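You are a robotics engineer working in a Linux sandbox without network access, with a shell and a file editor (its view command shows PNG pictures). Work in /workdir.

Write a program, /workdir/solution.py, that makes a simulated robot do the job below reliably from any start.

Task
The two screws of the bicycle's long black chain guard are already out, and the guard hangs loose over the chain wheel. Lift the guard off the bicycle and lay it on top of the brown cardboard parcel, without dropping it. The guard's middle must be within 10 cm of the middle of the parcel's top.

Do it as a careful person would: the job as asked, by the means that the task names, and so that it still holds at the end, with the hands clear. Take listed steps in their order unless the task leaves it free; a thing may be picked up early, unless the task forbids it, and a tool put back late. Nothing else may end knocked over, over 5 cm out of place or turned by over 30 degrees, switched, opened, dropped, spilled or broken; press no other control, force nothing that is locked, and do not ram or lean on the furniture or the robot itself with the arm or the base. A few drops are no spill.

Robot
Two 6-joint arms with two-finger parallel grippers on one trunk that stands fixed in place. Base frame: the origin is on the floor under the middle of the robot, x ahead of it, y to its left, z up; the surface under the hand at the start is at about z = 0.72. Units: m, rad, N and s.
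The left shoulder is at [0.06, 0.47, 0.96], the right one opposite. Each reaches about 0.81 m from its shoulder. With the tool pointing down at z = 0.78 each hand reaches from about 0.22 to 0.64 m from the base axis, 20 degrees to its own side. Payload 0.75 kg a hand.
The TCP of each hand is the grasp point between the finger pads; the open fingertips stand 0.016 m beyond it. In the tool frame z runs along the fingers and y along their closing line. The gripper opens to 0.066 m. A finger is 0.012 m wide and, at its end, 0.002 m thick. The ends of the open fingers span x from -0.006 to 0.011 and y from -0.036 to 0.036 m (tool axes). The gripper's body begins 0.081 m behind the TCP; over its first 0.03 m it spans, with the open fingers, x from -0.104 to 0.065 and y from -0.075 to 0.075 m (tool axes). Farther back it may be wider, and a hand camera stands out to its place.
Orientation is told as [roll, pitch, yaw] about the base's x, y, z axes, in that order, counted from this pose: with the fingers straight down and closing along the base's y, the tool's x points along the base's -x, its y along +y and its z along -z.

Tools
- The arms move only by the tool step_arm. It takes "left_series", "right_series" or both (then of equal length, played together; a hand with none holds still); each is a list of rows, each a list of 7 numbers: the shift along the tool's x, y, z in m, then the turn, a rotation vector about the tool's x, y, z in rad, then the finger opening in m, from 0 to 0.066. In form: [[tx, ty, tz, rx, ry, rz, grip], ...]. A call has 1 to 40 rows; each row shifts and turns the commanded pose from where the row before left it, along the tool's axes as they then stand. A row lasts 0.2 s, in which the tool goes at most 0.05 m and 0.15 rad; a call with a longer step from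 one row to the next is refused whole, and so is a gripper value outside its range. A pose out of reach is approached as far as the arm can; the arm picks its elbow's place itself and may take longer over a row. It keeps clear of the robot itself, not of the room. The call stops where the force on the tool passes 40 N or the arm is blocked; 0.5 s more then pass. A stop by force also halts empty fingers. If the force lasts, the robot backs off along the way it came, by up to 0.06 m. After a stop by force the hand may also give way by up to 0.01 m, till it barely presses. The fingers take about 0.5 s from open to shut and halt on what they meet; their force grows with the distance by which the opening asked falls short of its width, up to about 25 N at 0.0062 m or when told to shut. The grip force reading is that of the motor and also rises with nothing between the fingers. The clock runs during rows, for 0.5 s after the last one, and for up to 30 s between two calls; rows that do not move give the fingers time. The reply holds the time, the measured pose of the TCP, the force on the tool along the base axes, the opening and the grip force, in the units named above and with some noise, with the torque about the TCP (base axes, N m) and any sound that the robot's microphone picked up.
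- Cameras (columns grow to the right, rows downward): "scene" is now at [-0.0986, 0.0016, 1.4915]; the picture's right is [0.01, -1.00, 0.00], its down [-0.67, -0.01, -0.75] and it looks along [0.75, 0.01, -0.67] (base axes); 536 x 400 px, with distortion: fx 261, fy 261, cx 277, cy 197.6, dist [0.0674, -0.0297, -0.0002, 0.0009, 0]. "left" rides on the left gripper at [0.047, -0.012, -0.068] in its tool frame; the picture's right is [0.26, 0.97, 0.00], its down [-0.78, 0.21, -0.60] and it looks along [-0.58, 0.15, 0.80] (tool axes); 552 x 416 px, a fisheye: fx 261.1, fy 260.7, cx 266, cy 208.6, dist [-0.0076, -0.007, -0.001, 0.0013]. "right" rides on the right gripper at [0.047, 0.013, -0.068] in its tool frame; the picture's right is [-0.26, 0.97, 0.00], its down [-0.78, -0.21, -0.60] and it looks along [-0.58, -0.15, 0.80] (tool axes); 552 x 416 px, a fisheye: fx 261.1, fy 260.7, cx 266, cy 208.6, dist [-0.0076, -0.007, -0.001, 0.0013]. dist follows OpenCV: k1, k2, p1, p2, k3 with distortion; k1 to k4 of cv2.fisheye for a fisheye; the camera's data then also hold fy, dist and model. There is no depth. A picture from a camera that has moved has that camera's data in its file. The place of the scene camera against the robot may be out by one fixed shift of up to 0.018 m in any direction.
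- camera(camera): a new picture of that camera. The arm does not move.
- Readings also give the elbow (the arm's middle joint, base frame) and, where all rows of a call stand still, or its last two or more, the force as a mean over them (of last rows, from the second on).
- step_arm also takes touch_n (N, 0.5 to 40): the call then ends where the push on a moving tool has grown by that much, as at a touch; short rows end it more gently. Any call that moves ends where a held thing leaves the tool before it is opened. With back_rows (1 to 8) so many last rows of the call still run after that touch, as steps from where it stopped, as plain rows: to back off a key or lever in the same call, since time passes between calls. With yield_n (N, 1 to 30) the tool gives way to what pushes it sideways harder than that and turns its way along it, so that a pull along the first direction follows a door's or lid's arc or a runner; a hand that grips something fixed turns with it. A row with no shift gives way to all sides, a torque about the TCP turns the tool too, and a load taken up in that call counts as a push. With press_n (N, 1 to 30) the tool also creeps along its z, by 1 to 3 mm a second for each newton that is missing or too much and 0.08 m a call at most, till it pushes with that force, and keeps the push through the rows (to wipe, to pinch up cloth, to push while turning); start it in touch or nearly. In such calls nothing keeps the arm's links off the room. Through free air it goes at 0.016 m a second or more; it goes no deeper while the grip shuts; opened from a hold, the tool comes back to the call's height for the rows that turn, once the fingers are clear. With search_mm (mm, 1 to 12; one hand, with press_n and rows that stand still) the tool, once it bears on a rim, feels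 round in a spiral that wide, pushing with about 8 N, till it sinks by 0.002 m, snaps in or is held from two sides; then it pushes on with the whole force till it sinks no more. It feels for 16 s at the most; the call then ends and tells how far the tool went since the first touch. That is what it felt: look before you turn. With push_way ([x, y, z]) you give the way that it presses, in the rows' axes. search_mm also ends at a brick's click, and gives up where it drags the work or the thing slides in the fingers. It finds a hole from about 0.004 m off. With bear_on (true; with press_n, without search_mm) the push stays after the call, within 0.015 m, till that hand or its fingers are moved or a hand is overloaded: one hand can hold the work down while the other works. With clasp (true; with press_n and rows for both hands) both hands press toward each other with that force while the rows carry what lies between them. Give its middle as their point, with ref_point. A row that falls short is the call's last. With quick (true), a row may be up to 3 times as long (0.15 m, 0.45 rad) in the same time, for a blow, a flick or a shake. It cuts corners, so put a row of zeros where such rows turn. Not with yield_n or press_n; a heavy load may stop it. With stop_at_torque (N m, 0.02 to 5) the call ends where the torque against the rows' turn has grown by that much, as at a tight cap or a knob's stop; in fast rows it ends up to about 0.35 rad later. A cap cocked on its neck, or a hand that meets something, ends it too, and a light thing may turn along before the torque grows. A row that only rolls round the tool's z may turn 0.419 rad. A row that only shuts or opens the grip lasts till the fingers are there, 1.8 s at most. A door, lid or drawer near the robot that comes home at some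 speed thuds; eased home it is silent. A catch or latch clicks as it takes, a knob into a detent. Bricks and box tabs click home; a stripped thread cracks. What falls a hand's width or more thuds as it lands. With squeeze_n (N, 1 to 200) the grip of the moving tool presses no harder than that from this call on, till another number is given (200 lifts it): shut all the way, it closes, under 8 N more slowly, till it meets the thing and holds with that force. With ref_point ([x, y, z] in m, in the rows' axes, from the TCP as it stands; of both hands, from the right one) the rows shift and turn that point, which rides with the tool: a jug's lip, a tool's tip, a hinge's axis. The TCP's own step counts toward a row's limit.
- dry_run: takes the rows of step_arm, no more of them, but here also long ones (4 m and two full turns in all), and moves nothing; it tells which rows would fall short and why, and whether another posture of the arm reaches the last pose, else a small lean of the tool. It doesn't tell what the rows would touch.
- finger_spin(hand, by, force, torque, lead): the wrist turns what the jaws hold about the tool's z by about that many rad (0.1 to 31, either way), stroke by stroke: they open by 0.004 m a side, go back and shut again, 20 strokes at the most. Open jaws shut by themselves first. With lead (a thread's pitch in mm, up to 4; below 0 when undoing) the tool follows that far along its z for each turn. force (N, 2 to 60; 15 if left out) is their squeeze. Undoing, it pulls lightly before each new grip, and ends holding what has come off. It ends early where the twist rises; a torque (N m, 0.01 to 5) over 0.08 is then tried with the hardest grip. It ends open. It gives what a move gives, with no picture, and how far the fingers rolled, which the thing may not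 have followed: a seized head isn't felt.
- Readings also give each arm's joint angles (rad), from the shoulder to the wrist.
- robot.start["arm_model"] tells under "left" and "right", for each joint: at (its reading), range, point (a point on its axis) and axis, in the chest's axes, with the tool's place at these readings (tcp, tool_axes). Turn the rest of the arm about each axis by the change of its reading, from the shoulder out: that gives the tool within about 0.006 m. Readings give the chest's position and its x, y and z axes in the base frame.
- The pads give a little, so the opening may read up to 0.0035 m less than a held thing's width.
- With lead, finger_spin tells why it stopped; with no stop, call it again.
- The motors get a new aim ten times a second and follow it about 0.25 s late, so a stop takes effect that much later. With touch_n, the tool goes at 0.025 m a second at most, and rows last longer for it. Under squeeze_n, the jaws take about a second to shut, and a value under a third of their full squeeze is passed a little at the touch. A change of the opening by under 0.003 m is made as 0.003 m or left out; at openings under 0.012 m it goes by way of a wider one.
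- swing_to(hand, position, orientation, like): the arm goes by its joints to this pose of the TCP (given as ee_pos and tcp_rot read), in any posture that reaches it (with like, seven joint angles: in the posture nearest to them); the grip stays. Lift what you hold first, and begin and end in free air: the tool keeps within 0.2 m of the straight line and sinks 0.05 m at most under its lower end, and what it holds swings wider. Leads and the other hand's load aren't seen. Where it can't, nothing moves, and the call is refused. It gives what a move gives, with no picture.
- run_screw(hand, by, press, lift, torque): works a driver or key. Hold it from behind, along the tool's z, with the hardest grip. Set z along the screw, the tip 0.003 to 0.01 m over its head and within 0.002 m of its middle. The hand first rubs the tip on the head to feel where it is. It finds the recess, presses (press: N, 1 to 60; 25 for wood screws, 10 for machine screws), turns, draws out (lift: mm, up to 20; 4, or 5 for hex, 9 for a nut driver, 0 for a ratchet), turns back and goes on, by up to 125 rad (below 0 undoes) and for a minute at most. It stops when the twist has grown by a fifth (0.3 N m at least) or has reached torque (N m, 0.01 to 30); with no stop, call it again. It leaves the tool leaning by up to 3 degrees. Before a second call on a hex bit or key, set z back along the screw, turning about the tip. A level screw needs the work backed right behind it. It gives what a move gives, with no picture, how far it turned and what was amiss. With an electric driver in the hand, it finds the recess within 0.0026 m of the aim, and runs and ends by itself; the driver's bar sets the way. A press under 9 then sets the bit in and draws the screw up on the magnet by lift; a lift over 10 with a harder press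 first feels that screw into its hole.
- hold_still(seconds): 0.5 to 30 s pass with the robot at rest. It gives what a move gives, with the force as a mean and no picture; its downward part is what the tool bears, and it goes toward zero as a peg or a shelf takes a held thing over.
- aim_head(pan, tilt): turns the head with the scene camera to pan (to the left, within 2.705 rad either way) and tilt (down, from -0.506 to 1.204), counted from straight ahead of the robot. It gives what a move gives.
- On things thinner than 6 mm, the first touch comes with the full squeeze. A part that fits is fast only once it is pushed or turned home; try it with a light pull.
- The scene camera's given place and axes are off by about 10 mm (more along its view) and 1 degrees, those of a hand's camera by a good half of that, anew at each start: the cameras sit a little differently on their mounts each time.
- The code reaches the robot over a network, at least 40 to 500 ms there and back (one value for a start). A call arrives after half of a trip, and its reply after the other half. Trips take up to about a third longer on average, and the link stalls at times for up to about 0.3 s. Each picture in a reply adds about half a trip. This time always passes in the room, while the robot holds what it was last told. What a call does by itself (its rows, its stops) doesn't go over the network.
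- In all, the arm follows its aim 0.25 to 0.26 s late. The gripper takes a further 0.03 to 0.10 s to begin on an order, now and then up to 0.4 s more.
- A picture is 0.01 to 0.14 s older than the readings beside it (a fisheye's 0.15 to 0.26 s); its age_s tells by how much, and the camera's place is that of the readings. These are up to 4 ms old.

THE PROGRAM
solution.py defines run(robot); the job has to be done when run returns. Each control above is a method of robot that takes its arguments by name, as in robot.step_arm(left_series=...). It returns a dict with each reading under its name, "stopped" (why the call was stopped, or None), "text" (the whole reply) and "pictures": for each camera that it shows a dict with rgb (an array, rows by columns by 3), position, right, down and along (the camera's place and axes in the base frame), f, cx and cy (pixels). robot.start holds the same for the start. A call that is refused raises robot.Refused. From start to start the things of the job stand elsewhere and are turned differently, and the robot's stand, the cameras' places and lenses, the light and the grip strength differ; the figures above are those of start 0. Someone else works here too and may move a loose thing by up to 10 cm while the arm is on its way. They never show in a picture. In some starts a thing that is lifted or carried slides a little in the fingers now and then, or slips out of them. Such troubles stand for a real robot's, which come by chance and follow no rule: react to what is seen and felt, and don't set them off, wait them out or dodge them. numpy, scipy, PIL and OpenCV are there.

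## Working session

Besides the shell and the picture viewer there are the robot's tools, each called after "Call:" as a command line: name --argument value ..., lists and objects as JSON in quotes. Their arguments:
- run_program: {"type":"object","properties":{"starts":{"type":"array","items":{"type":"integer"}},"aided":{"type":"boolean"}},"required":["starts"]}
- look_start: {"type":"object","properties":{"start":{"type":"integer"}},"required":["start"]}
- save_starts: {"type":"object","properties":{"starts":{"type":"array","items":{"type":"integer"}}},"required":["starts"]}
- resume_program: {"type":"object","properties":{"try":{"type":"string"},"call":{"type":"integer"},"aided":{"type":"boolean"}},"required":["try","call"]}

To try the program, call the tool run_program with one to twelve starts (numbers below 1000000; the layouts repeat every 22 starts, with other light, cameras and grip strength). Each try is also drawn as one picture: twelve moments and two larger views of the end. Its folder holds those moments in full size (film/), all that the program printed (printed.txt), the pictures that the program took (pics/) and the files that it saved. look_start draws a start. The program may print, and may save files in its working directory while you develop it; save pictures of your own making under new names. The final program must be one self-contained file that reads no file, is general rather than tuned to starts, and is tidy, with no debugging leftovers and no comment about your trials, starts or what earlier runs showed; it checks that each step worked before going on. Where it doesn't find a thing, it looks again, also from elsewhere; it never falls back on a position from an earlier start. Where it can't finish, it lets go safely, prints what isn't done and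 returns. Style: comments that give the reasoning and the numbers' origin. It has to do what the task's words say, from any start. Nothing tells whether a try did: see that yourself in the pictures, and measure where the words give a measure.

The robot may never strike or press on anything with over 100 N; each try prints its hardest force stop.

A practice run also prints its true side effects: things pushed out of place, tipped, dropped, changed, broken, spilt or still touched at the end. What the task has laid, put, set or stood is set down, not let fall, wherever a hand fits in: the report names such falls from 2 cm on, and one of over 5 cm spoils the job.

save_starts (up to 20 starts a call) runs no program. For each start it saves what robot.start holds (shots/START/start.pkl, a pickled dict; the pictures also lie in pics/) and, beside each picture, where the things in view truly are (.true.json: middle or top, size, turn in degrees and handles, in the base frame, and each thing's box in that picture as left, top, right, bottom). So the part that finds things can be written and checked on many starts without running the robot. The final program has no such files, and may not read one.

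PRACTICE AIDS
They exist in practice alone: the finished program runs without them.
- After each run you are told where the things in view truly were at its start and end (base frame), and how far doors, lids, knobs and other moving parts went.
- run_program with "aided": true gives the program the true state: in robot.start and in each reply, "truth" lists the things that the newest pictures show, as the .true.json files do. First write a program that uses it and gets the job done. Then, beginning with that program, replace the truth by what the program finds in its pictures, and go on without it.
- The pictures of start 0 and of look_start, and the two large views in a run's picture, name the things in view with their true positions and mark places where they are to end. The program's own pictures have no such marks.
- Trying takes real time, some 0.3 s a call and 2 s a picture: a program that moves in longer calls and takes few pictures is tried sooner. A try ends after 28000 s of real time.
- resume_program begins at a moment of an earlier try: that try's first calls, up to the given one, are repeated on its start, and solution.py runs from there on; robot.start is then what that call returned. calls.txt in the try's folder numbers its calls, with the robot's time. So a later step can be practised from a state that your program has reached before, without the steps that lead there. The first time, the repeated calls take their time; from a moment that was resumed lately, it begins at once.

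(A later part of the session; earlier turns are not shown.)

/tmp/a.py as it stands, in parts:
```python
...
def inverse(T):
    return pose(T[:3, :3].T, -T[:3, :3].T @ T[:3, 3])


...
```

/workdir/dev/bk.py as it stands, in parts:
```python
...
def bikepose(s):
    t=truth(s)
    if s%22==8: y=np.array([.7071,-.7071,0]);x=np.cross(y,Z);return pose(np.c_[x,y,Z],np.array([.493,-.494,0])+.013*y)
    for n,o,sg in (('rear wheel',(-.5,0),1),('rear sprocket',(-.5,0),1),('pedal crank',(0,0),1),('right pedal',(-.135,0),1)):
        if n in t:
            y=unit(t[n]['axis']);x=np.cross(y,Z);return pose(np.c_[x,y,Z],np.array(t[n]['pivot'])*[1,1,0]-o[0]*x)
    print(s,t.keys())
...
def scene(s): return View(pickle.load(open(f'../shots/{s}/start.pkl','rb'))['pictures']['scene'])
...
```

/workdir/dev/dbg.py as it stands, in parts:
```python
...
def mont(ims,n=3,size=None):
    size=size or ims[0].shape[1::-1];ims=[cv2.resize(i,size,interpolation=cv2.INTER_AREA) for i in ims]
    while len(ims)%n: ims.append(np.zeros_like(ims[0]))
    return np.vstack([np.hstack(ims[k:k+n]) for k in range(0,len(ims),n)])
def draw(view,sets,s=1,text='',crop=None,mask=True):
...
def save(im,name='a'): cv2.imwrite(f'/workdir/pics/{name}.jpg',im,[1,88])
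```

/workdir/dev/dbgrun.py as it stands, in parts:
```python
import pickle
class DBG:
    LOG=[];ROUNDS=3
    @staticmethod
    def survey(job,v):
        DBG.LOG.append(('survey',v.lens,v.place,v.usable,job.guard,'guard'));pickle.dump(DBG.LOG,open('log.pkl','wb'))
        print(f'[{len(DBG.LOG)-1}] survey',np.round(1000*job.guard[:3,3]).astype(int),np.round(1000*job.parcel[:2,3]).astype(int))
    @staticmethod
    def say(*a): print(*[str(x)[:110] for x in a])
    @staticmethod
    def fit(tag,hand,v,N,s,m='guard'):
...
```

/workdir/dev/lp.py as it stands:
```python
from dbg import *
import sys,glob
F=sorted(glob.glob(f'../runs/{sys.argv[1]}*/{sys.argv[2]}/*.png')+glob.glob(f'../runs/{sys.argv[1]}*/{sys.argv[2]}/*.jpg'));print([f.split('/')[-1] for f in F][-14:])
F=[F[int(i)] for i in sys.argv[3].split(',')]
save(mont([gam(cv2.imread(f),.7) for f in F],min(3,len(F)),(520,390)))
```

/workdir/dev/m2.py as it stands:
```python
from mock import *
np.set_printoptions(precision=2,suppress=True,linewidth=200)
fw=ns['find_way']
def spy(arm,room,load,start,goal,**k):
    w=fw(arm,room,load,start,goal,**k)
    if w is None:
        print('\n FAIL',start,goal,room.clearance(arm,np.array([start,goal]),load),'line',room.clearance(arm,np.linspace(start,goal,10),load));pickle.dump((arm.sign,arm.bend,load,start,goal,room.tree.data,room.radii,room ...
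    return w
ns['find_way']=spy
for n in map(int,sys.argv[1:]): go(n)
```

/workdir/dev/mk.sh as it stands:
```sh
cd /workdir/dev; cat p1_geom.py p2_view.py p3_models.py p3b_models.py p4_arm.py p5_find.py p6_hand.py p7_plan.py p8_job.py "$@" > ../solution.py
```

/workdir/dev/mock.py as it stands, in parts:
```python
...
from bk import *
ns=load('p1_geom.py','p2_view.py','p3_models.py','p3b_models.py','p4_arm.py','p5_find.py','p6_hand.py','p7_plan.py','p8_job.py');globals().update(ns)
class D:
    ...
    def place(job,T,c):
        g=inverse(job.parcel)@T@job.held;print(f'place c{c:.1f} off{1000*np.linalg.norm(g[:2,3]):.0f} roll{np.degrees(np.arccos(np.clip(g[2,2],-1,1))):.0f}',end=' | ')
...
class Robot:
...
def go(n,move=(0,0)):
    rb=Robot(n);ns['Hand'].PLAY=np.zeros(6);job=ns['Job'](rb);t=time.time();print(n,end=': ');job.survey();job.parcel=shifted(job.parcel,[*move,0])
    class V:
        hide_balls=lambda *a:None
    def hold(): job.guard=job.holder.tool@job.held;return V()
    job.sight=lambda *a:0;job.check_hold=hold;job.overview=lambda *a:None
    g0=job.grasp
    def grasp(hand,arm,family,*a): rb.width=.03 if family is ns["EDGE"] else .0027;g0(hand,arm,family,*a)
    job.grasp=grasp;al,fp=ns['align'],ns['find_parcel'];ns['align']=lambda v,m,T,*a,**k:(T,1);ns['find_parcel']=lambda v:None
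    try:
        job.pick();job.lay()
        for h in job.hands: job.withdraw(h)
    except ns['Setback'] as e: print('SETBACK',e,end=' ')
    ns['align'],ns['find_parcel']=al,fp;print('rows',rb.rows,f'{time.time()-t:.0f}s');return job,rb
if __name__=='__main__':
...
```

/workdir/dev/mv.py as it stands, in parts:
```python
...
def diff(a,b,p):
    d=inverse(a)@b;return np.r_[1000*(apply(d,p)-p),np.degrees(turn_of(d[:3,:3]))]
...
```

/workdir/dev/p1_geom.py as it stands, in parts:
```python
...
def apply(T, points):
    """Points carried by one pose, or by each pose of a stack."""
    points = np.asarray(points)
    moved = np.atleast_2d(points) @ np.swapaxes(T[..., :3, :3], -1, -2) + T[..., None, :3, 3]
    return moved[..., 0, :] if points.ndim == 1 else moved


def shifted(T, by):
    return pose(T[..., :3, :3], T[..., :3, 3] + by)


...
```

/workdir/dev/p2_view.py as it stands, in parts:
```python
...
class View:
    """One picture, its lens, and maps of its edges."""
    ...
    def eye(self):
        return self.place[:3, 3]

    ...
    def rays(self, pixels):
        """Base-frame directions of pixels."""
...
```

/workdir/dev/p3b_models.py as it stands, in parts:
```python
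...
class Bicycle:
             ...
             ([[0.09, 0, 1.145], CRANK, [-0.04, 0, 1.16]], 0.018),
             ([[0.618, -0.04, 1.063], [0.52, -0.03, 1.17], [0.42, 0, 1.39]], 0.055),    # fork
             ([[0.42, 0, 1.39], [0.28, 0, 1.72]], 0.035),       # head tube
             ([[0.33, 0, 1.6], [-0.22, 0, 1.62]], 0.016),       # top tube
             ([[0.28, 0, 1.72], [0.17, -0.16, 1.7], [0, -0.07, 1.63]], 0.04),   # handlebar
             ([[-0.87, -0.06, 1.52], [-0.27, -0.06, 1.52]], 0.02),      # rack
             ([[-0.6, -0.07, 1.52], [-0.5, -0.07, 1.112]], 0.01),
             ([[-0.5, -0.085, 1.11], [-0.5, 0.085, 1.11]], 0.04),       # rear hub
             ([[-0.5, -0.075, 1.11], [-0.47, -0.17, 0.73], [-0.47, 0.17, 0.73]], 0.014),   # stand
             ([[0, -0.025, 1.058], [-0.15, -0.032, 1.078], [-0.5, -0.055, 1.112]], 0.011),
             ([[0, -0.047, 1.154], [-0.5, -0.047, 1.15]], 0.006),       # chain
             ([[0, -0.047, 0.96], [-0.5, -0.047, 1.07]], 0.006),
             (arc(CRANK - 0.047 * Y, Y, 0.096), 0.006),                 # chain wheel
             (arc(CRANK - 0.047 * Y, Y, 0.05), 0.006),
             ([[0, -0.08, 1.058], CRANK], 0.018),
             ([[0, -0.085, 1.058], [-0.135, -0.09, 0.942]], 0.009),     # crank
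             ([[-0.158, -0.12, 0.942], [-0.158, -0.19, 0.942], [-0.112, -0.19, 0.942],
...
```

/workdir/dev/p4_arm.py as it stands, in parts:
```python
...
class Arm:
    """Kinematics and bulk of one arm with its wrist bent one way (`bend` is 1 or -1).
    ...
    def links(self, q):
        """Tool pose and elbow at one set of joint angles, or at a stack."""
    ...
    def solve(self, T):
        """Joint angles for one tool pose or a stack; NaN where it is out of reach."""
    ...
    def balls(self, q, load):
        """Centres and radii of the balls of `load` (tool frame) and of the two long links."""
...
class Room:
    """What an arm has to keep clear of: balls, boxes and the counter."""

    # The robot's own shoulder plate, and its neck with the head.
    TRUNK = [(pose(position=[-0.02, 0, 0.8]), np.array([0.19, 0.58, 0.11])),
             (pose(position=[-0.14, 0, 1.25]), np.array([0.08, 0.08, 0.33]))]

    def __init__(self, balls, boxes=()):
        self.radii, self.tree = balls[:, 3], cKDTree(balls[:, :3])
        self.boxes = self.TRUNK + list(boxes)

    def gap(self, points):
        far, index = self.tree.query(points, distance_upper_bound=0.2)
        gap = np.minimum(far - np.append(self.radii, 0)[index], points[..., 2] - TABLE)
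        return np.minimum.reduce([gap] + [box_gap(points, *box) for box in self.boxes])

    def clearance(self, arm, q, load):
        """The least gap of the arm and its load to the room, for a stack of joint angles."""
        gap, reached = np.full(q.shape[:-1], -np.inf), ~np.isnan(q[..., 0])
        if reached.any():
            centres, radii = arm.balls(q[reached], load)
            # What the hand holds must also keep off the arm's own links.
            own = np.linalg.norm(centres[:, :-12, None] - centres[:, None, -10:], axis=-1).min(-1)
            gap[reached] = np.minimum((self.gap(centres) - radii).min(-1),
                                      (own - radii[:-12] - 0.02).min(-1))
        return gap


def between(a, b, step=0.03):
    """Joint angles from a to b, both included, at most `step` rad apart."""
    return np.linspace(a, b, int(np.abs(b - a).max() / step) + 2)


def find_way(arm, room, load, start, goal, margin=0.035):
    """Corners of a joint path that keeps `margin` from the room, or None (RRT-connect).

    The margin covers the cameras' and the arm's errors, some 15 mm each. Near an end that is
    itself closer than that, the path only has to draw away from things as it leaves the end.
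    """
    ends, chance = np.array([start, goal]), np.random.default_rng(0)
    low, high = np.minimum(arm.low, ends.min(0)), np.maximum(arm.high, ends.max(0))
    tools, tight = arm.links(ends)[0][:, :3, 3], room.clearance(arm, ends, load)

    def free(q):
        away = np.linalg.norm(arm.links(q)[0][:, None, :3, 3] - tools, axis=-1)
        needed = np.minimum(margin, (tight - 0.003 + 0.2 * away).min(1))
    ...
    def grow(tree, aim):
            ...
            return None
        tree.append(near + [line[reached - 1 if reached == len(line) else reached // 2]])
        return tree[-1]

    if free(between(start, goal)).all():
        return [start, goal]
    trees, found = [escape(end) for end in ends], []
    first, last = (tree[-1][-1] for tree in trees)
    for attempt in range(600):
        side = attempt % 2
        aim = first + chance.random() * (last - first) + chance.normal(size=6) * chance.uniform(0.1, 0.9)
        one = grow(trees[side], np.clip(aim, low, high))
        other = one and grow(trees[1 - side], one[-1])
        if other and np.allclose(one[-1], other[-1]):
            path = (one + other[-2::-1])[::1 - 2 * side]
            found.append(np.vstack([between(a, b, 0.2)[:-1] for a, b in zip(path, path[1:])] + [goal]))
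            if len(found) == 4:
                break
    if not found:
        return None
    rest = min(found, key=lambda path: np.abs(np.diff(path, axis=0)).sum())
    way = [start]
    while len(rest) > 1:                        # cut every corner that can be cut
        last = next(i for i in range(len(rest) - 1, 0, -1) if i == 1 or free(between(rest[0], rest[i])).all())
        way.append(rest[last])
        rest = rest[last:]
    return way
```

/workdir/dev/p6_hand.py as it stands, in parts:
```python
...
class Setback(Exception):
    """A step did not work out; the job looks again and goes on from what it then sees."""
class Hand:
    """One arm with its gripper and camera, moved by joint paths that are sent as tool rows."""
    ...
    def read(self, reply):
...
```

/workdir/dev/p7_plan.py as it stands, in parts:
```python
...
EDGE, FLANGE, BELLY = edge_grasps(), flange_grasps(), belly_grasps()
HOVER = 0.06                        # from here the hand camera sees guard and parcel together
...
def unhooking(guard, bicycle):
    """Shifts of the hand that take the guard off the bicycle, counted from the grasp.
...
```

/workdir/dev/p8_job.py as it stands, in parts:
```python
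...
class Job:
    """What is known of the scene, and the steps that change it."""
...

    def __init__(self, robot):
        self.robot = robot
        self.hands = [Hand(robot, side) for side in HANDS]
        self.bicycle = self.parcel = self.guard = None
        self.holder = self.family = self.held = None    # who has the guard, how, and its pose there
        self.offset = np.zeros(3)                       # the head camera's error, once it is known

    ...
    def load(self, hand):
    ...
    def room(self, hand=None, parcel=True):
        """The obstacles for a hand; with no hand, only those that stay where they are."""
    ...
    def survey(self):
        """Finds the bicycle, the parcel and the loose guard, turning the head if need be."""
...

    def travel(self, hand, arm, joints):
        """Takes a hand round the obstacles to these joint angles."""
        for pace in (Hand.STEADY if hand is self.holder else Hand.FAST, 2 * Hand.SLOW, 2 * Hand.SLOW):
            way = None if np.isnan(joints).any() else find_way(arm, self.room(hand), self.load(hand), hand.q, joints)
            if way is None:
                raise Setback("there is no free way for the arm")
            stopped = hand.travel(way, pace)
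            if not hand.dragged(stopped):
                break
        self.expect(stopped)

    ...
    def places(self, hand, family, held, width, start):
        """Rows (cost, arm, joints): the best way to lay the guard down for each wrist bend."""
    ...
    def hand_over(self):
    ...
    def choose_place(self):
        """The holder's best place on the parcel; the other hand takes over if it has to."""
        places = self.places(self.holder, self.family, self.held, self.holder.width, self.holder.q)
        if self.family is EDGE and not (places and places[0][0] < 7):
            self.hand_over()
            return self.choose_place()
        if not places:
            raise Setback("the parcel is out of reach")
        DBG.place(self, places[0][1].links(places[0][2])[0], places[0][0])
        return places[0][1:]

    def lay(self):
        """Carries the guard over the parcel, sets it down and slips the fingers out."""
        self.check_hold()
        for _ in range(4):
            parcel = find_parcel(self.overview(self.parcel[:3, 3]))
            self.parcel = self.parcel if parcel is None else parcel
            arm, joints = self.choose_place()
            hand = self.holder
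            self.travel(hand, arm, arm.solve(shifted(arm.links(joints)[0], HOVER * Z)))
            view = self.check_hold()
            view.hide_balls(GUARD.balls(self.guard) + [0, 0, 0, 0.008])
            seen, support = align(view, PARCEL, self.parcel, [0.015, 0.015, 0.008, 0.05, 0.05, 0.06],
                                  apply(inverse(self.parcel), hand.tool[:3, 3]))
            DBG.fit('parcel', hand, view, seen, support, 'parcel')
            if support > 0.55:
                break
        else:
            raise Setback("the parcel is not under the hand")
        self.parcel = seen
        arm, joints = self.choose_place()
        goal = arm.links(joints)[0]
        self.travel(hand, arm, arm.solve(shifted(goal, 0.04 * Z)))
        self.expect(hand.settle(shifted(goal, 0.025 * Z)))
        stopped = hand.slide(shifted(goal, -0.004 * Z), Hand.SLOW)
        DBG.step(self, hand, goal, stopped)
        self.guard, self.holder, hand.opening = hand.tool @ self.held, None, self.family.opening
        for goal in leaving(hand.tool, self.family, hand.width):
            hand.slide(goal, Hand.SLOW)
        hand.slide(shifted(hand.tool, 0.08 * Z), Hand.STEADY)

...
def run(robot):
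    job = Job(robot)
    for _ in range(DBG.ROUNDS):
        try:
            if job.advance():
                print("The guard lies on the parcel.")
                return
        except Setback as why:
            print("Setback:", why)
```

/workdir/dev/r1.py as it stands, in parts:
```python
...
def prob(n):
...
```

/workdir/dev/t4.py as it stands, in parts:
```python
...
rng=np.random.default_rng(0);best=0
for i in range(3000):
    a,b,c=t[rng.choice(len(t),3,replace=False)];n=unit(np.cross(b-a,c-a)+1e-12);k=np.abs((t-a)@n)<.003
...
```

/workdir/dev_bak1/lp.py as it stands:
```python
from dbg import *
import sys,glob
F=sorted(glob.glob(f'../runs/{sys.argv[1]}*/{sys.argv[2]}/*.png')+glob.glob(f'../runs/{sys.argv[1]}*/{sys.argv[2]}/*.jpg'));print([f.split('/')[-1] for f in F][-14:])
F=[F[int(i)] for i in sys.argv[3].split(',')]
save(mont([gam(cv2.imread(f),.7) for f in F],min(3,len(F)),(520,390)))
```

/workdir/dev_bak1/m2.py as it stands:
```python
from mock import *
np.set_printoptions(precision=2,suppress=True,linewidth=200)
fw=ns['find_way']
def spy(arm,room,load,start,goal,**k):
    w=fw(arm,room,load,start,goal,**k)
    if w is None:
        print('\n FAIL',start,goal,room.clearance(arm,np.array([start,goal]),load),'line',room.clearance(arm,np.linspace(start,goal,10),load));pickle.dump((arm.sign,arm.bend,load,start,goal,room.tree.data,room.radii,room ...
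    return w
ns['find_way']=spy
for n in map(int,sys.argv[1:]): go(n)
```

View /workdir/pics/a.jpg

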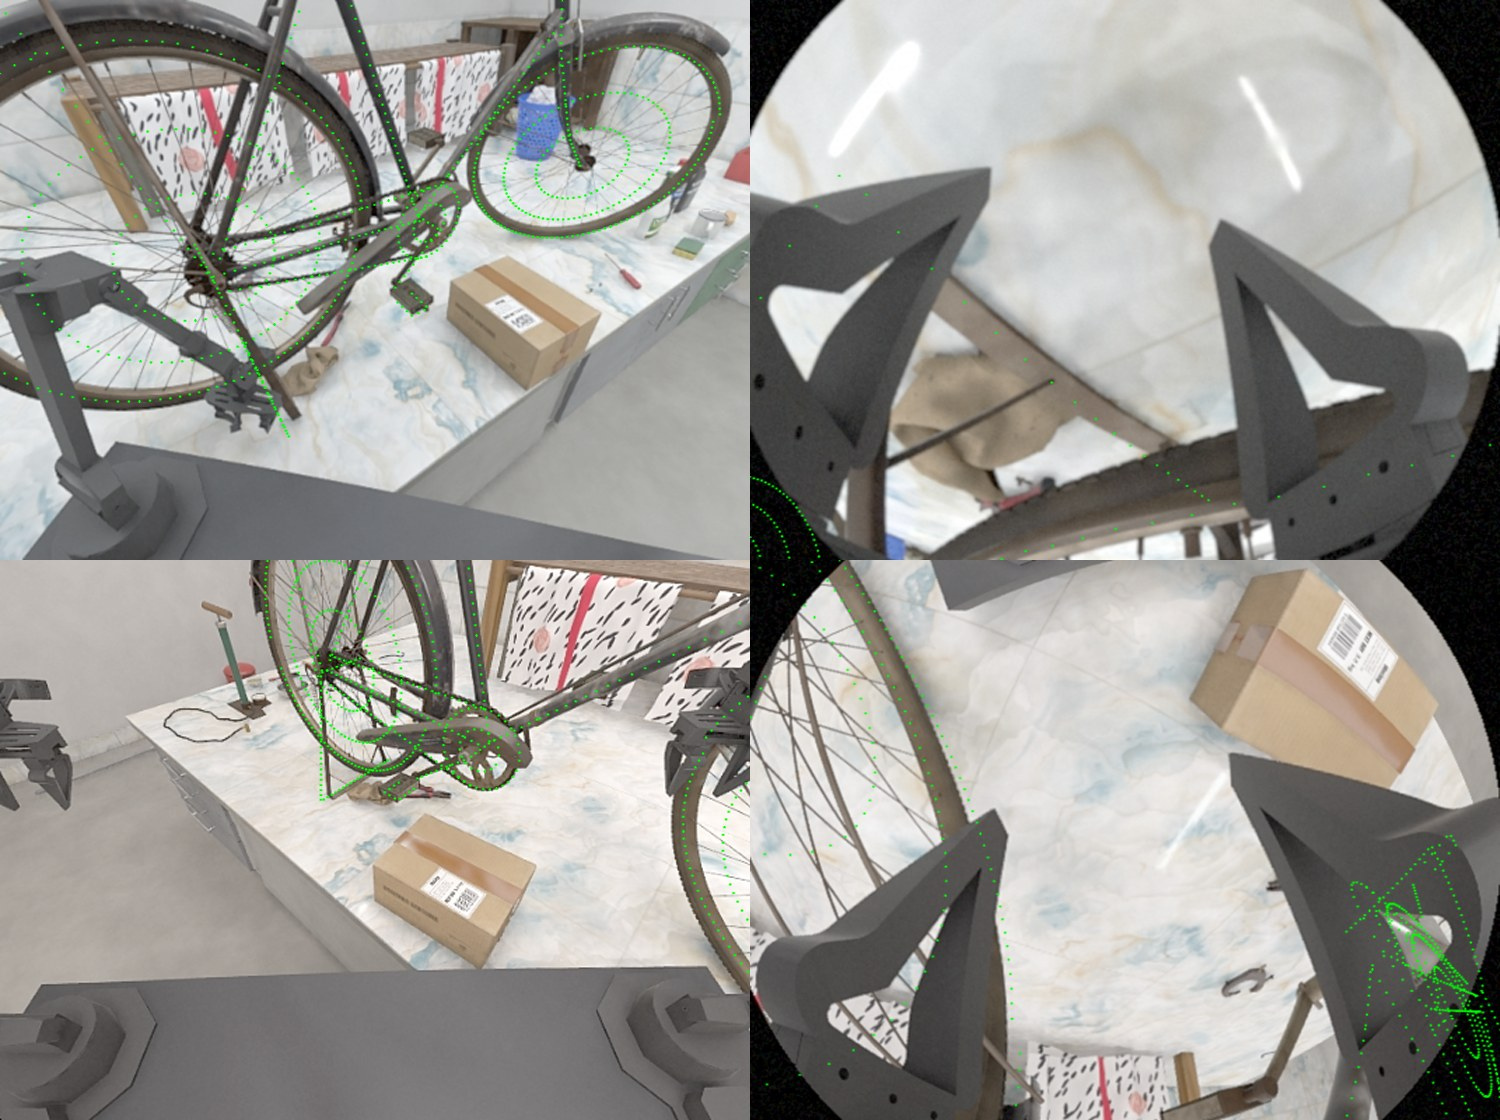

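```bash
cd /workdir/dev; cat > r5.py <<'E'
from mock import *
np.set_printoptions(precision=3,suppress=True,linewidth=200)
for n,px in ((7,(297/1.4,417/1.4)),(5,(331/1.4,238/1.4)),(4,(174,209)),(12,(740-536,222)),(15,(1160-1072,265))):
    rb=Robot(n);job=Job(rb);job.survey();v=View(rb.start['pictures']['scene']);r=v.rays(np.array(px,float))[0];p=v.eye+r*(.725-v.eye[2])/r[2]
    print(n,apply(inverse(job.bicycle),p),apply(inverse(bikepose(n)),p))
    if n==5: J=job
job=J;hand=job.hands[1];room=job.room(hand);tools=job.guard@EDGE.tools
print(hand.tool[:3,3],hand.q)
for arm in hand.arms:
    st=np.stack([*(tools@l for l in EDGE.looks),tools,*[shifted(tools,b) for b in unhooking(job.guard,job.bicycle)]]);q=arm.solve(st)
    ok=~np.isnan(q[...,0]);c=room.clearance(arm,q,Arm.BODY)
    print(arm.bend,ok.sum(1),ok.all(0).sum())
    for i in np.flatnonzero(ok.all(0))[::6]: print(i,c[:,i],q[3,i].round(1))
hand=job.hands[0]
for arm in hand.arms: print('left',(~np.isnan(arm.solve(st)[...,0])).sum(1))
E
python3 r5.py
```

```text
7 [-0.436 -0.131  0.725] [-0.442 -0.144  0.725]
5 [-0.459 -0.133  0.725] [-0.482 -0.148  0.725]
4 [-0.444 -0.119  0.725] [-0.457 -0.123  0.725]
12 [-0.455 -0.138  0.725] [-0.452 -0.153  0.725]
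15 [-0.444 -0.129  0.725] [-0.44  -0.133  0.725]
[ 0.3   -0.47   1.158] [ 0.    -0.337  1.585 -0.002  1.901 -0.002]
1 [2 0 0 0 0 0 0 0 0] 0
-1 [8 3 0 0 0 0 0 0 0] 0
left [0 0 0 0 0 0 0 0 0]
left [0 0 0 0 0 0 0 0 0]
```

```bash
cd /workdir/dev; python3 - <<'E'
s=open('p3b_models.py').read()
s=s.replace("[-0.47, -0.17, 0.73], [-0.47, 0.17, 0.73]]","[-0.452, -0.138, 0.73], [-0.452, 0.138, 0.73]]")
open('p3b_models.py','w').write(s)
s=open('p8_job.py').read()
s=s.replace('''    def travel(self, hand, arm, joints):
        """Takes a hand round the obstacles to these joint angles."""
        for pace in (Hand.STEADY if hand is self.holder else Hand.FAST, 2 * Hand.SLOW, 2 * Hand.SLOW):
            way = None if np.isnan(joints).any() else find_way(arm, self.room(hand), self.load(hand), hand.q, joints)
            if way is None:
                raise Setback("there is no free way for the arm")
            stopped = hand.travel(way, pace)
''','''    def route(self, hand, arm, joints, margin):
        if np.isnan(joints).any():
            return None
        return find_way(arm, self.room(hand), self.load(hand), hand.q, joints, margin)

    def travel(self, hand, arm, joints):
        """Takes a hand round the obstacles to these joint angles; slowly where it is narrow."""
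        for pace in (Hand.STEADY if hand is self.holder else Hand.FAST, 2 * Hand.SLOW, 2 * Hand.SLOW):
            for margin in self.MARGINS:
                way = self.route(hand, arm, joints, margin)
                if way:
                    break
                pace = 2 * Hand.SLOW
            else:
                raise Setback("there is no free way for the arm")
            stopped = hand.travel(way, pace)
''')
s=s.replace('''    def __init__(self, robot):
        self.robot = robot
        self.hands''','''    # Room to leave on the way (m): the first covers the cameras' and the arm's 15 mm each.
    MARGINS = 0.033, 0.022, 0.012

    def __init__(self, robot):
        self.robot = robot
        self.hands''')
a=s.index('        places = self.places(self.holder, self.family');b=s.index('    def lay(self)')
s=s[:a]+'''        hand, first = self.holder, self.family is EDGE
        for cost, arm, joints in self.places(hand, self.family, self.held, hand.width, hand.q):
            above = arm.solve(shifted(arm.links(joints)[0], HOVER * Z))
            if not first or cost < 7 and self.route(hand, arm, above, self.MARGINS[0]):
                DBG.place(self, arm.links(joints)[0], cost)
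                return arm, joints
        if not first:
            raise Setback("the parcel is out of reach")
        self.hand_over()
        return self.choose_place()

'''+s[b:]
open('p8_job.py','w').write(s)
s=open('p4_arm.py').read()
s=s.replace("goal, margin=0.035):","goal, margin):").replace('''    The margin covers the cameras' and the arm's errors, some 15 mm each. Near an end that is
    itself closer than that, the path only has to draw away from things as it leaves the end.''','''    Near an end that is itself closer than that, the path only has to draw away from things as
    it leaves the end.''')
open('p4_arm.py','w').write(s)
E
sed -i 's/def spy(arm,room,load,start,goal,\*\*k):/def spy(arm,room,load,start,goal,m):/; s/w=fw(arm,room,load,start,goal,\*\*k)/w=fw(arm,room,load,start,goal,m)/' m2.py
(python3 mock.py 4 12 21 > /tmp/a.txt 2>&1 &  python3 mock.py 15 7 14 > /tmp/b.txt 2>&1; wait); cut -c1-260 /tmp/a.txt /tmp/b.txt
```

```text
4: pick left 1 44 [2.7 4.2] | meet 2.1 1 1 4 [[0.83, -0.15, -0.54], [0.11, 0.99, -0.09], [0.54, 0.02, 0.84], [0.26, -0.11, 1.26]] | place c2.2 off0 roll130 | place c1.4 off0 roll130 | rows 330 34s
12: pick left 1 45 [ 3.7  5.3  9.3 11.5] | meet 2.0 1 1 4 [[0.66, -0.3, -0.69], [0.09, 0.94, -0.33], [0.75, 0.15, 0.65], [0.3, -0.14, 1.19]] | place c2.9 off28 roll130 | place c2.1 off28 roll130 | rows 334 32s
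21: pick left 1 42 [1.9 2.3] | place c3.0 off28 roll35 | place c1.9 off28 roll35 | rows 223 12s
15: pick left 1 41 [2.6 3.7] | place c5.0 off45 roll35 | place c4.0 off45 roll35 | rows 228 23s
7: pick left 1 50 [5.3 5.8] | SETBACK there is no free way for the arm rows 4 11s
14: pick left 1 44 [3.2 6.1] | meet 2.0 1 1 4 [[0.83, -0.15, -0.54], [0.11, 0.99, -0.09], [0.54, 0.02, 0.84], [0.26, -0.11, 1.26]] | place c2.2 off20 roll130 | place c1.4 off20 roll130 | rows 327 38s
```

```bash
cd /workdir/dev; python3 - <<'E'
s=open('p4_arm.py').read()
s=s.replace('''            gap[reached] = np.minimum((self.gap(centres) - radii).min(-1),
                                      (own - radii[:-12] - 0.02).min(-1))
''','''            # And over the shoulder the first joint would have to spin to follow the tool.
            wrist = np.linalg.norm((centres[:, -12] - arm.shoulder)[:, :2], axis=-1)
            gap[reached] = np.minimum.reduce([(self.gap(centres) - radii).min(-1),
                                              (own - radii[:-12] - 0.02).min(-1), wrist - 0.06])
''')
open('p4_arm.py','w').write(s)
E
python3 m2.py 7 | cut -c1-200 | tail -3
cat > r6.py <<'E'
from r1 import *
src=open('p4_arm.py').read();src=src[src.index('def find_way'):]
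src=src.replace("    if not found:","    print([len(t) for t in trees],[np.ptp([p[-1] for p in t],axis=0) for t in trees][0],attempt)\n    if not found:")
arm,room,load,start,goal=prob(7)
for full in (0,1):
  for m in (.022,.012):
    exec(src.replace('range(600)','range(3000)').replace('== 4','== 1'),ns)
    if full: arm.low=Arm.LOW.copy()
    t=time.time();w=ns['find_way'](arm,room,load,start,goal,m);print(full,m,time.time()-t)
    if w: print(np.c_[w,arm.links(np.array(w))[0][:,:3,3],room.clearance(arm,np.array(w),load)])
E
python3 r6.py
```

```text
 FAIL [ 0.25  0.24  2.53 -0.    0.39  0.24] [ 0.94  0.35  1.51 -1.45  0.83  1.01] [-0.01  0.06] line [-0.01 -0.05 -0.03 -0.02 -0.01 -0.02 -0.01  0.    0.03  0.06]
SETBACK there is no free way for the arm rows 4 12s
[161, 796] [0.45 0.56 0.25 0.86 0.52 1.38] 2999
0 0.022 12.36022663116455
[179, 841] [0.46 0.71 0.34 1.11 0.52 1.65] 2999
0 0.012 13.322249174118042
[180, 814] [0.66 0.77 0.5  1.06 1.39 1.54] 2999
1 0.022 14.101490497589111
[206, 872] [0.74 0.81 0.5  1.09 1.38 1.58] 2999
1 0.012 15.748231649398804
```

```bash
cd /workdir/dev; cat > r7.py <<'E'
from r1 import *
arm,room,load,start,goal=prob(7);rng=np.random.default_rng(0)
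for q0 in np.arange(0.1,1.3,.15):
    q=rng.uniform([q0,-.6,2.0,-1.6,-1.2,-2],[q0,.5,3,1.6,1.6,2],(6000,6));c=room.clearance(arm,q,load);T=arm.links(q)[0]
    lowz=T[:,2,3]<.9;i=np.argmax(np.where(lowz,c,-1));j=np.argmax(c)
    print(round(q0,2),c[i].round(3),q[i],T[i,:3,3],'|',c[j].round(3),q[j],T[j,:3,3])
im=np.full((700,1400,3),255,np.uint8)
ce,r=arm.balls(start,load)
for k,(a,b,oa,ob) in enumerate(((1,0,.9,.9),(0,2,-.2,1.7))):
    def px(p): return (int(700*k+(oa-p[a] if k==0 else p[a]-oa)*700),int((ob-p[b])*700)) 
    for p,rr in zip(room.tree.data,room.radii):
        if k==0 and p[2]<1.3 or k==1 and .2<p[1]<.6: cv2.circle(im,px(p),int(rr*700),(150,150,150),1)
    for p,rr in zip(ce,r): cv2.circle(im,px(p),int(rr*700),(0,0,255),1)
    for T,h in room.boxes: cv2.rectangle(im,px(T[:3,3]-h),px(T[:3,3]+h),(255,0,0),1)
save(im)
E
python3 r7.py
```

```text
0.1 0.013 [ 0.1  -0.35  2.85 -0.78 -0.03 -0.79] [0.31 0.44 0.86] | 0.043 [ 0.1  -0.43  2.63  1.18  1.44  1.6 ] [0.19 0.27 1.  ]
0.25 0.02 [ 0.25 -0.18  2.96  0.09 -0.6   1.97] [0.33 0.41 0.87] | 0.054 [ 0.25 -0.49  2.72 -1.49 -1.18 -0.93] [0.23 0.24 1.03]
0.4 0.023 [ 0.4  -0.35  2.96  0.62 -0.46 -1.46] [0.32 0.42 0.89] | 0.06 [ 0.4  -0.59  2.51 -0.84 -1.14 -0.04] [0.27 0.23 1.23]
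0.55 0.026 [ 0.55 -0.23  2.71 -1.57 -0.5  -0.53] [0.25 0.24 0.89] | 0.064 [ 0.55 -0.57  2.38 -0.59 -1.15 -0.07] [0.26 0.23 1.3 ]
0.7 0.05 [ 0.7   0.08  2.41 -0.45 -0.26  0.97] [0.37 0.18 0.89] | 0.064 [ 0.7  -0.15  2.64 -0.4  -0.95 -0.29] [0.31 0.17 1.03]
0.85 0.064 [ 0.85  0.29  2.04 -1.5  -0.09  0.34] [0.38 0.08 0.89] | 0.064 [ 0.85 -0.19  2.31  1.39  0.19  1.27] [0.31 0.13 1.  ]
1.0 0.064 [ 1.    0.08  2.25 -1.07  0.71  1.1 ] [0.35 0.22 0.9 ] | 0.064 [ 1.    0.08  2.34  0.5  -0.91  1.66] [0.38 0.12 1.03]
1.15 0.062 [ 1.15  0.31  2.02 -1.57  0.37  1.93] [0.33 0.04 0.89] | 0.064 [ 1.15 -0.45  2.49  1.21  0.79 -1.61] [0.06 0.15 1.01]
```

View /workdir/pics/a.jpg

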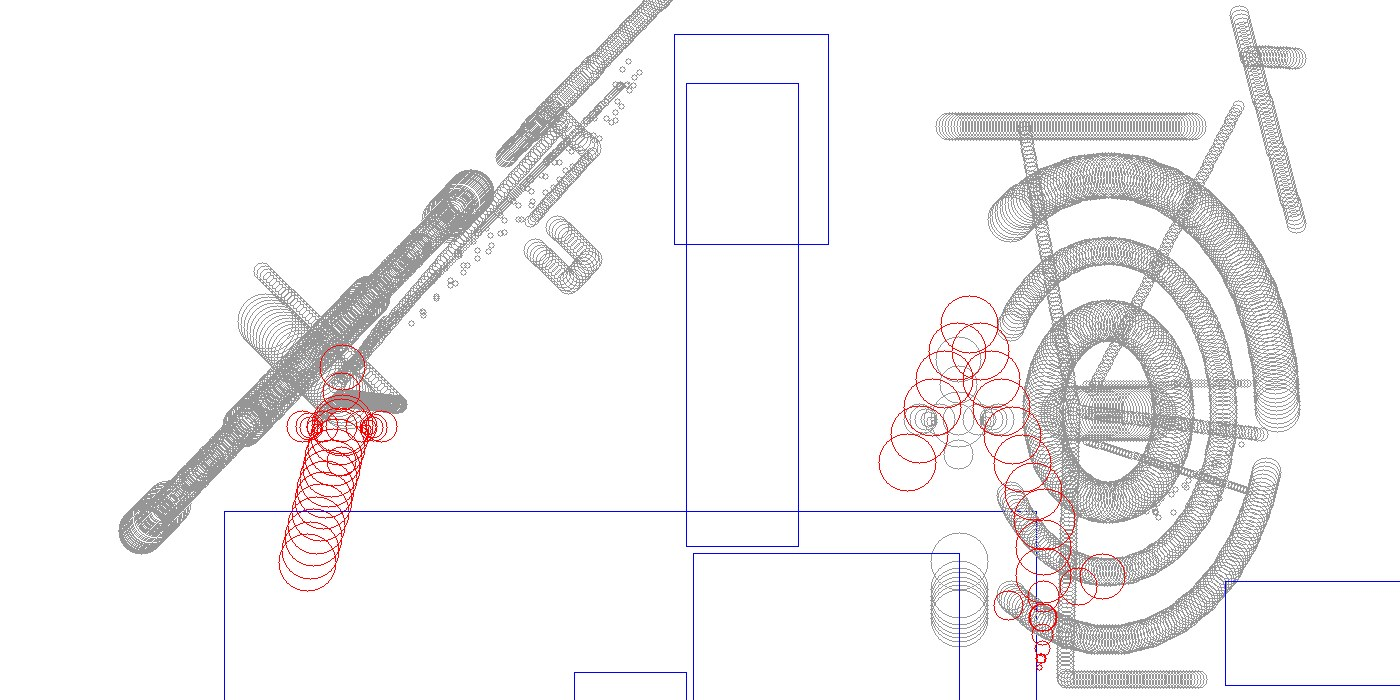

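```bash
cd /workdir/dev; cat > r8.py <<'E'
from mock import *
np.set_printoptions(precision=3,suppress=True,linewidth=200)
v=scene(7)
for px in ((115,443),(395,492),(20,559)):
    r=v.rays(np.array(px)/1.4)[0];print([v.eye+r*(z-v.eye[2])/r[2] for z in (.88,.9,.92)])
ims=[]
for n,c in ((5,'right'),(7,'left'),(0,'left'),(8,'right')):
    v=View(pickle.load(open(f'../shots/{n}/start.pkl','rb'))['pictures'][c]);T,h=Room.TRUNK[0]
    P=np.vstack([np.c_[np.full(60,.17),np.linspace(-.58,.58,60),np.full(60,z)] for z in (.91,.8,.69)]);P=P[(P-v.eye)@v.place[:3,2]>.01]
    ims.append(draw(v,[(P,(0,255,0))],mask=False))
save(mont(ims,2))
E
python3 r8.py; python3 lp.py 022_start2 film 0 >/dev/null; cp ../pics/a.jpg ../pics/b.jpg; python3 r8.py >/dev/null
```

```text
[array([0.149, 0.55 , 0.88 ]), array([0.141, 0.533, 0.9  ]), array([0.133, 0.516, 0.92 ])]
[array([0.161, 0.062, 0.88 ]), array([0.153, 0.061, 0.9  ]), array([0.145, 0.06 , 0.92 ])]
[array([-0.021,  0.551,  0.88 ]), array([-0.023,  0.534,  0.9  ]), array([-0.026,  0.517,  0.92 ])]
```

View /workdir/pics/b.jpg

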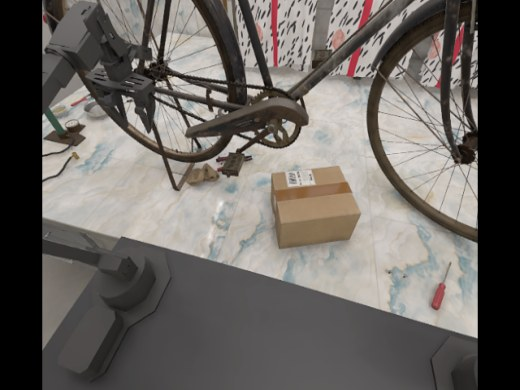

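```bash
cd /workdir/dev; sed -i 's/(pose(position=\[-0.02, 0, 0.8\]), np.array(\[0.19, 0.58, 0.11\]))/(pose(position=[-0.03, 0, 0.8]), np.array([0.18, 0.56, 0.095]))/' p4_arm.py; python3 m2.py 7 | cut -c1-200 | tail -3; python3 r6.py | head -30
```

```text
 FAIL [ 0.25  0.24  2.53 -0.    0.39  0.24] [ 0.94  0.35  1.51 -1.45  0.83  1.01] [-0.01  0.06] line [-0.01 -0.05 -0.03 -0.02 -0.01 -0.02 -0.01  0.    0.03  0.06]
SETBACK there is no free way for the arm rows 4 10s
[170, 686] [0.39 0.71 0.37 1.2  0.57 0.89] 2371
0 0.022 9.019927501678467
[[ 0.25  0.24  2.53 -0.    0.39  0.24  0.29  0.41  0.76 -0.01]
 [ 0.21  0.2   2.73 -0.51  0.44  0.12  0.21  0.48  0.76  0.01]
 [ 0.22  0.21  2.75 -0.68  0.38  0.1   0.22  0.48  0.75  0.01]
 [ 0.31  0.17  2.77 -0.7   0.31 -0.    0.23  0.46  0.76  0.01]
 [ 0.59  0.06  2.7  -0.32  0.2   0.13  0.25  0.35  0.78  0.03]
 [ 0.72  0.35  2.3  -0.02  1.19 -0.02  0.19  0.36  0.8   0.01]
 [ 0.84  0.32  2.21 -0.07  1.05 -0.1   0.23  0.3   0.8   0.03]
 [ 1.1   0.41  1.8  -1.53  0.9   0.87  0.43  0.09  0.95  0.03]
 [ 0.94  0.35  1.51 -1.45  0.83  1.01  0.51  0.09  1.08  0.06]]
[187, 796] [0.47 0.72 0.38 1.09 0.58 1.07] 2643
0 0.012 10.494091033935547
[[ 0.25  0.24  2.53 -0.    0.39  0.24  0.29  0.41  0.76 -0.01]
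 [ 0.17  0.24  2.71 -0.63  0.44  0.31  0.22  0.49  0.75  0.01]
 [ 0.26  0.26  2.74 -0.88  0.41  0.14  0.23  0.49  0.75  0.01]
 [ 0.42  0.18  2.7  -0.99  0.31  0.01  0.27  0.43  0.76  0.02]
 [ 0.7   0.18  2.43  0.03  0.63  0.6   0.25  0.31  0.79  0.02]
 [ 1.11 -0.06  2.02 -1.23  0.69  0.99  0.37  0.12  1.05  0.06]
 [ 0.94  0.35  1.51 -1.45  0.83  1.01  0.51  0.09  1.08  0.06]]
[200, 884] [0.46 0.71 0.44 1.24 1.07 1.1 ] 2999
1 0.022 13.751632690429688
[193, 907] [0.5  0.75 0.44 1.21 1.06 1.16] 2999
1 0.012 12.939762592315674
```

```bash
cd /workdir/dev; cat > r9.py <<'E'
from r1 import *
src=open('p4_arm.py').read();src=src[src.index('def find_way'):]
src=src.replace("    if not found:","    print(attempt,end=' ')\n    if not found:").replace('range(600)','range(1500)').replace('== 4','== 1').replace('default_rng(0)','default_rng(SEED)')
old=src[src.index("        aim = first"):src.index("        other = one")]
V={'A':old,
'B':'''        tree = trees[side]
        tips = np.array([path[-1] for path in tree])
        lonely = np.abs(tips[:, None] - tips).sum(-1).mean(1) * chance.random(len(tips))
        aims = np.clip(tips[lonely.argmax()] + chance.normal(size=(12, 6)) * chance.uniform(0.2, 2) / Arm.LEVERS, low, high)
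        one = grow(tree, aims[room.clearance(arm, aims, load).argmax()])
''',
'C':'''        tree = trees[side]
        aims = tree[chance.integers(len(tree))][-1] + chance.normal(size=(12, 6)) * chance.uniform(0.2, 2) / Arm.LEVERS
        aims = np.clip(aims + 0.3 * chance.random((12, 1)) * (ends[1 - side] - aims), low, high)
        one = grow(tree, aims[room.clearance(arm, aims, load).argmax()])
''',
'D':'''        aims = first + chance.random() * (last - first) + chance.normal(size=(12, 6)) * chance.uniform(0.3, 2) / Arm.LEVERS
        aims = np.clip(aims, low, high)
        one = grow(trees[side], aims[room.clearance(arm, aims, load).argmax()])
'''}
for k in sys.argv[1]:
  for n,m in ((7,.022),(4,.022),(15,.022),(12,.022)):
    arm,room,load,start,goal=prob(n);print(k,n,end=': ');t=time.time()
    for seed in range(3):
        ns['SEED']=seed;exec(src.replace(old,V[k]),ns);w=ns['find_way'](arm,room,load,start,goal,m)
        if w: print(f'(L{np.abs(np.diff(w,axis=0)).sum():.1f})',end=' ')
    print(f'{time.time()-t:.0f}s')
E
(python3 r9.py AB > /tmp/a.txt 2>&1 &  python3 r9.py CD > /tmp/b.txt 2>&1; wait); cat /tmp/a.txt /tmp/b.txt
```

```text
A 7: 1499 1499 1499 20s
A 4: 37 (L5.7) 182 (L8.8) 108 (L7.3) 8s
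A 15: 182 (L8.4) 433 (L7.8) 1095 (L8.4) 33s
A 12: 63 (L7.2) 119 (L6.1) 516 (L6.6) 11s
B 7: 456 (L20.4) 338 (L21.1) 184 (L10.0) 12s
B 4: 21 (L9.5) 8 (L7.2) 45 (L5.7) 6s
B 15: 47 (L12.0) 70 (L11.5) 61 (L14.4) 10s
B 12: 73 (L8.0) 49 (L9.2) 103 (L8.2) 8s
C 7: 1499 1499 442 (L12.4) 22s
C 4: 27 (L6.7) 81 (L8.3) 19 (L6.7) 7s
C 15: 135 (L7.0) 424 (L9.0) 203 (L7.8) 20s
C 12: 525 (L9.9) 61 (L7.7) 561 (L7.8) 22s
D 7: 1499 1499 1499 26s
D 4: 80 (L7.5) 133 (L5.5) 144 (L12.1) 14s
D 15: 438 (L9.8) 549 (L9.5) 505 (L9.3) 45s
D 12: 492 (L8.4) 83 (L6.7) 582 (L8.7) 30s
```

```bash
cd /workdir/dev; python3 - <<'E'
s=open('p4_arm.py').read()
a=s.index('def find_way');
s=s[:a]+'''def find_way(arm, room, load, start, goal, margin):
    """A joint path that keeps `margin` from the room, or None (RRT-connect).

    Near an end that is itself closer than that, the path only has to draw away from things as
    it leaves the end.
    """
    ends, chance = np.array([start, goal]), np.random.default_rng(0)
    low, high = np.minimum(arm.low, ends.min(0)), np.maximum(arm.high, ends.max(0))
    tools, tight = arm.links(ends)[0][:, :3, 3], room.clearance(arm, ends, load)

    def spare(q):
        away = np.linalg.norm(arm.links(q)[0][:, None, :3, 3] - tools, axis=-1)
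        return room.clearance(arm, q, load) - np.minimum(margin, (tight - 0.003 + 0.2 * away).min(1))

    def grow(tree, aim):
        """Adds a branch towards the aim; a tree is a list of paths from its root."""
        near = min(tree, key=lambda path: np.abs(path[-1] - aim) @ Arm.LEVERS)
        line = between(near[-1], aim)
        reached = np.append(spare(line) >= 0, False).argmin()
        if reached < 2:
            return None
        tree.append(near + [line[reached - 1 if reached == len(line) else reached // 2]])
        return tree[-1]

    def straightened(corners):
        """The path pulled straight, a stretch and a few joints at a time."""
        path = np.vstack([between(a, b) for a, b in zip(corners, corners[1:])])
        for _ in range(120):
            i, j = np.sort(np.clip(chance.integers(-10, len(path) + 10, 2), 0, len(path) - 1))
            stretch = np.where(chance.random(6) < 0.5, np.linspace(path[i], path[j], j - i + 1), path[i:j + 1])
            if spare(stretch[::2]).min() >= 0:
                path[i:j + 1] = stretch
        return list(path)

    if spare(between(start, goal)).min() >= 0:
        return [start, goal]
    trees, found = ([[start]], [[goal]]), []
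    for attempt in range(800):
        side = attempt % 2
        # Aims lie between the ends, or round an outlying twig: that gets out of narrow places.
        twigs = np.array([path[-1] for path in trees[side]])
        outlying = twigs[(np.abs(twigs - twigs.mean(0)).sum(1) * chance.random(len(twigs))).argmax()]
        middle = outlying if attempt % 6 < 4 else start + chance.random() * (goal - start)
        aims = np.clip(middle + chance.normal(size=(12, 6)) * chance.uniform(0.2, 2) / Arm.LEVERS, low, high)
        one = grow(trees[side], aims[spare(aims).argmax()])
        other = one and grow(trees[1 - side], one[-1])
        if other and np.allclose(one[-1], other[-1]):
            found.append((one + other[-2::-1])[::1 - 2 * side])
            if len(found) == 5:
                break
    return straightened(min(found, key=lambda way: np.abs(np.diff(way, axis=0)).sum())) if found else None
'''
open('p4_arm.py','w').write(s)
E
cat > r9.py <<'E'
from r1 import *
src=open('p4_arm.py').read();src=src[src.index('def find_way'):].replace('default_rng(0)','default_rng(SEED)')
for n in sys.argv[1:]:
  for m in (.033,.022):
    arm,room,load,start,goal=prob(n);print(n,m,round(np.abs(goal-start).sum(),1),end=': ');t=time.time()
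    for seed in range(3):
        ns['SEED']=seed;exec(src,ns);w=ns['find_way'](arm,room,load,start,goal,m)
        print(f'(L{np.abs(np.diff(w,axis=0)).sum():.1f} tool {np.linalg.norm(np.diff(arm.links(np.array(w))[0][:,:3,3],axis=0),axis=1).sum():.2f})' if w else '-',end=' ')
    print(f'{time.time()-t:.0f}s')
E
(python3 r9.py 7 4 > /tmp/a.txt 2>&1 &  python3 r9.py 12 15 > /tmp/b.txt 2>&1; wait); cat /tmp/a.txt /tmp/b.txt
```

```text
7 0.033 4.5: - - - 17s
7 0.022 4.5: (L14.3 tool 1.03) (L11.8 tool 0.62) - 10s
4 0.033 4.8: - - (L7.4 tool 0.73) 58s
4 0.022 4.8: (L5.3 tool 0.58) (L5.5 tool 0.66) (L5.2 tool 0.45) 8s
12 0.033 5.0: - - - 61s
12 0.022 5.0: (L6.1 tool 0.59) (L7.3 tool 0.66) (L6.8 tool 0.65) 28s
15 0.033 5.0: (L8.4 tool 0.92) (L9.5 tool 0.90) - 49s
15 0.022 5.0: (L8.8 tool 0.99) (L8.3 tool 0.66) (L11.0 tool 0.94) 17s
```

```bash
cd /workdir/dev; sed -i 's/distance_upper_bound=0.2/distance_upper_bound=0.17/' p4_arm.py; python3 - <<'E'
s=open('dbgrun.py').read()
s=s.replace("class DBG:","def note(*a):\n    with open('dbg.txt','a') as f: print(*a,file=f)\nclass DBG:").replace("ROUNDS=3","ROUNDS=4")
h,t=s.split("class DBG:");t=t.replace("print(","note(");open('dbgrun.py','w').write(h+"class DBG:"+t)
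s=open('p8_job.py').read()
s=s.replace('''            print("Setback:", why)''','''            print("Setback:", why)
            DBG.say("SETBACK", why)''')
open('p8_job.py','w').write(s)
E
(python3 mock.py 4 21 > /tmp/a.txt 2>&1 &  python3 mock.py 7 0 15 > /tmp/b.txt 2>&1; wait); cut -c1-260 /tmp/a.txt /tmp/b.txt; sh mk.sh dbgrun.py
```

```text
4: pick left 1 44 [2.7 4.2] | meet 2.1 1 1 4 [[0.83, -0.15, -0.54], [0.11, 0.99, -0.09], [0.54, 0.02, 0.84], [0.26, -0.11, 1.26]] | place c2.2 off0 roll130 | place c1.4 off0 roll130 | rows 328 56s
21: pick left 1 42 [1.7 2.2] | place c2.7 off0 roll35 | swing place c1.1 off0 roll35 | swing rows 224 10s
7: pick left 1 50 [5.3 5.8] | meet 2.2 1 1 4 [[0.57, -0.67, -0.48], [0.46, 0.74, -0.49], [0.68, 0.06, 0.73], [0.36, -0.08, 1.17]] | place c3.6 off40 roll130 | place c2.6 off40 roll130 | rows 526 29s
0: pick left 1 41 [1.5 2.1] | place c2.1 off0 roll30 | swing place c0.7 off0 roll30 | swing rows 220 8s
15: pick left 1 41 [2.6 3.7] | place c4.2 off20 roll35 | swing place c3.0 off20 roll35 | swing rows 235 38s
```

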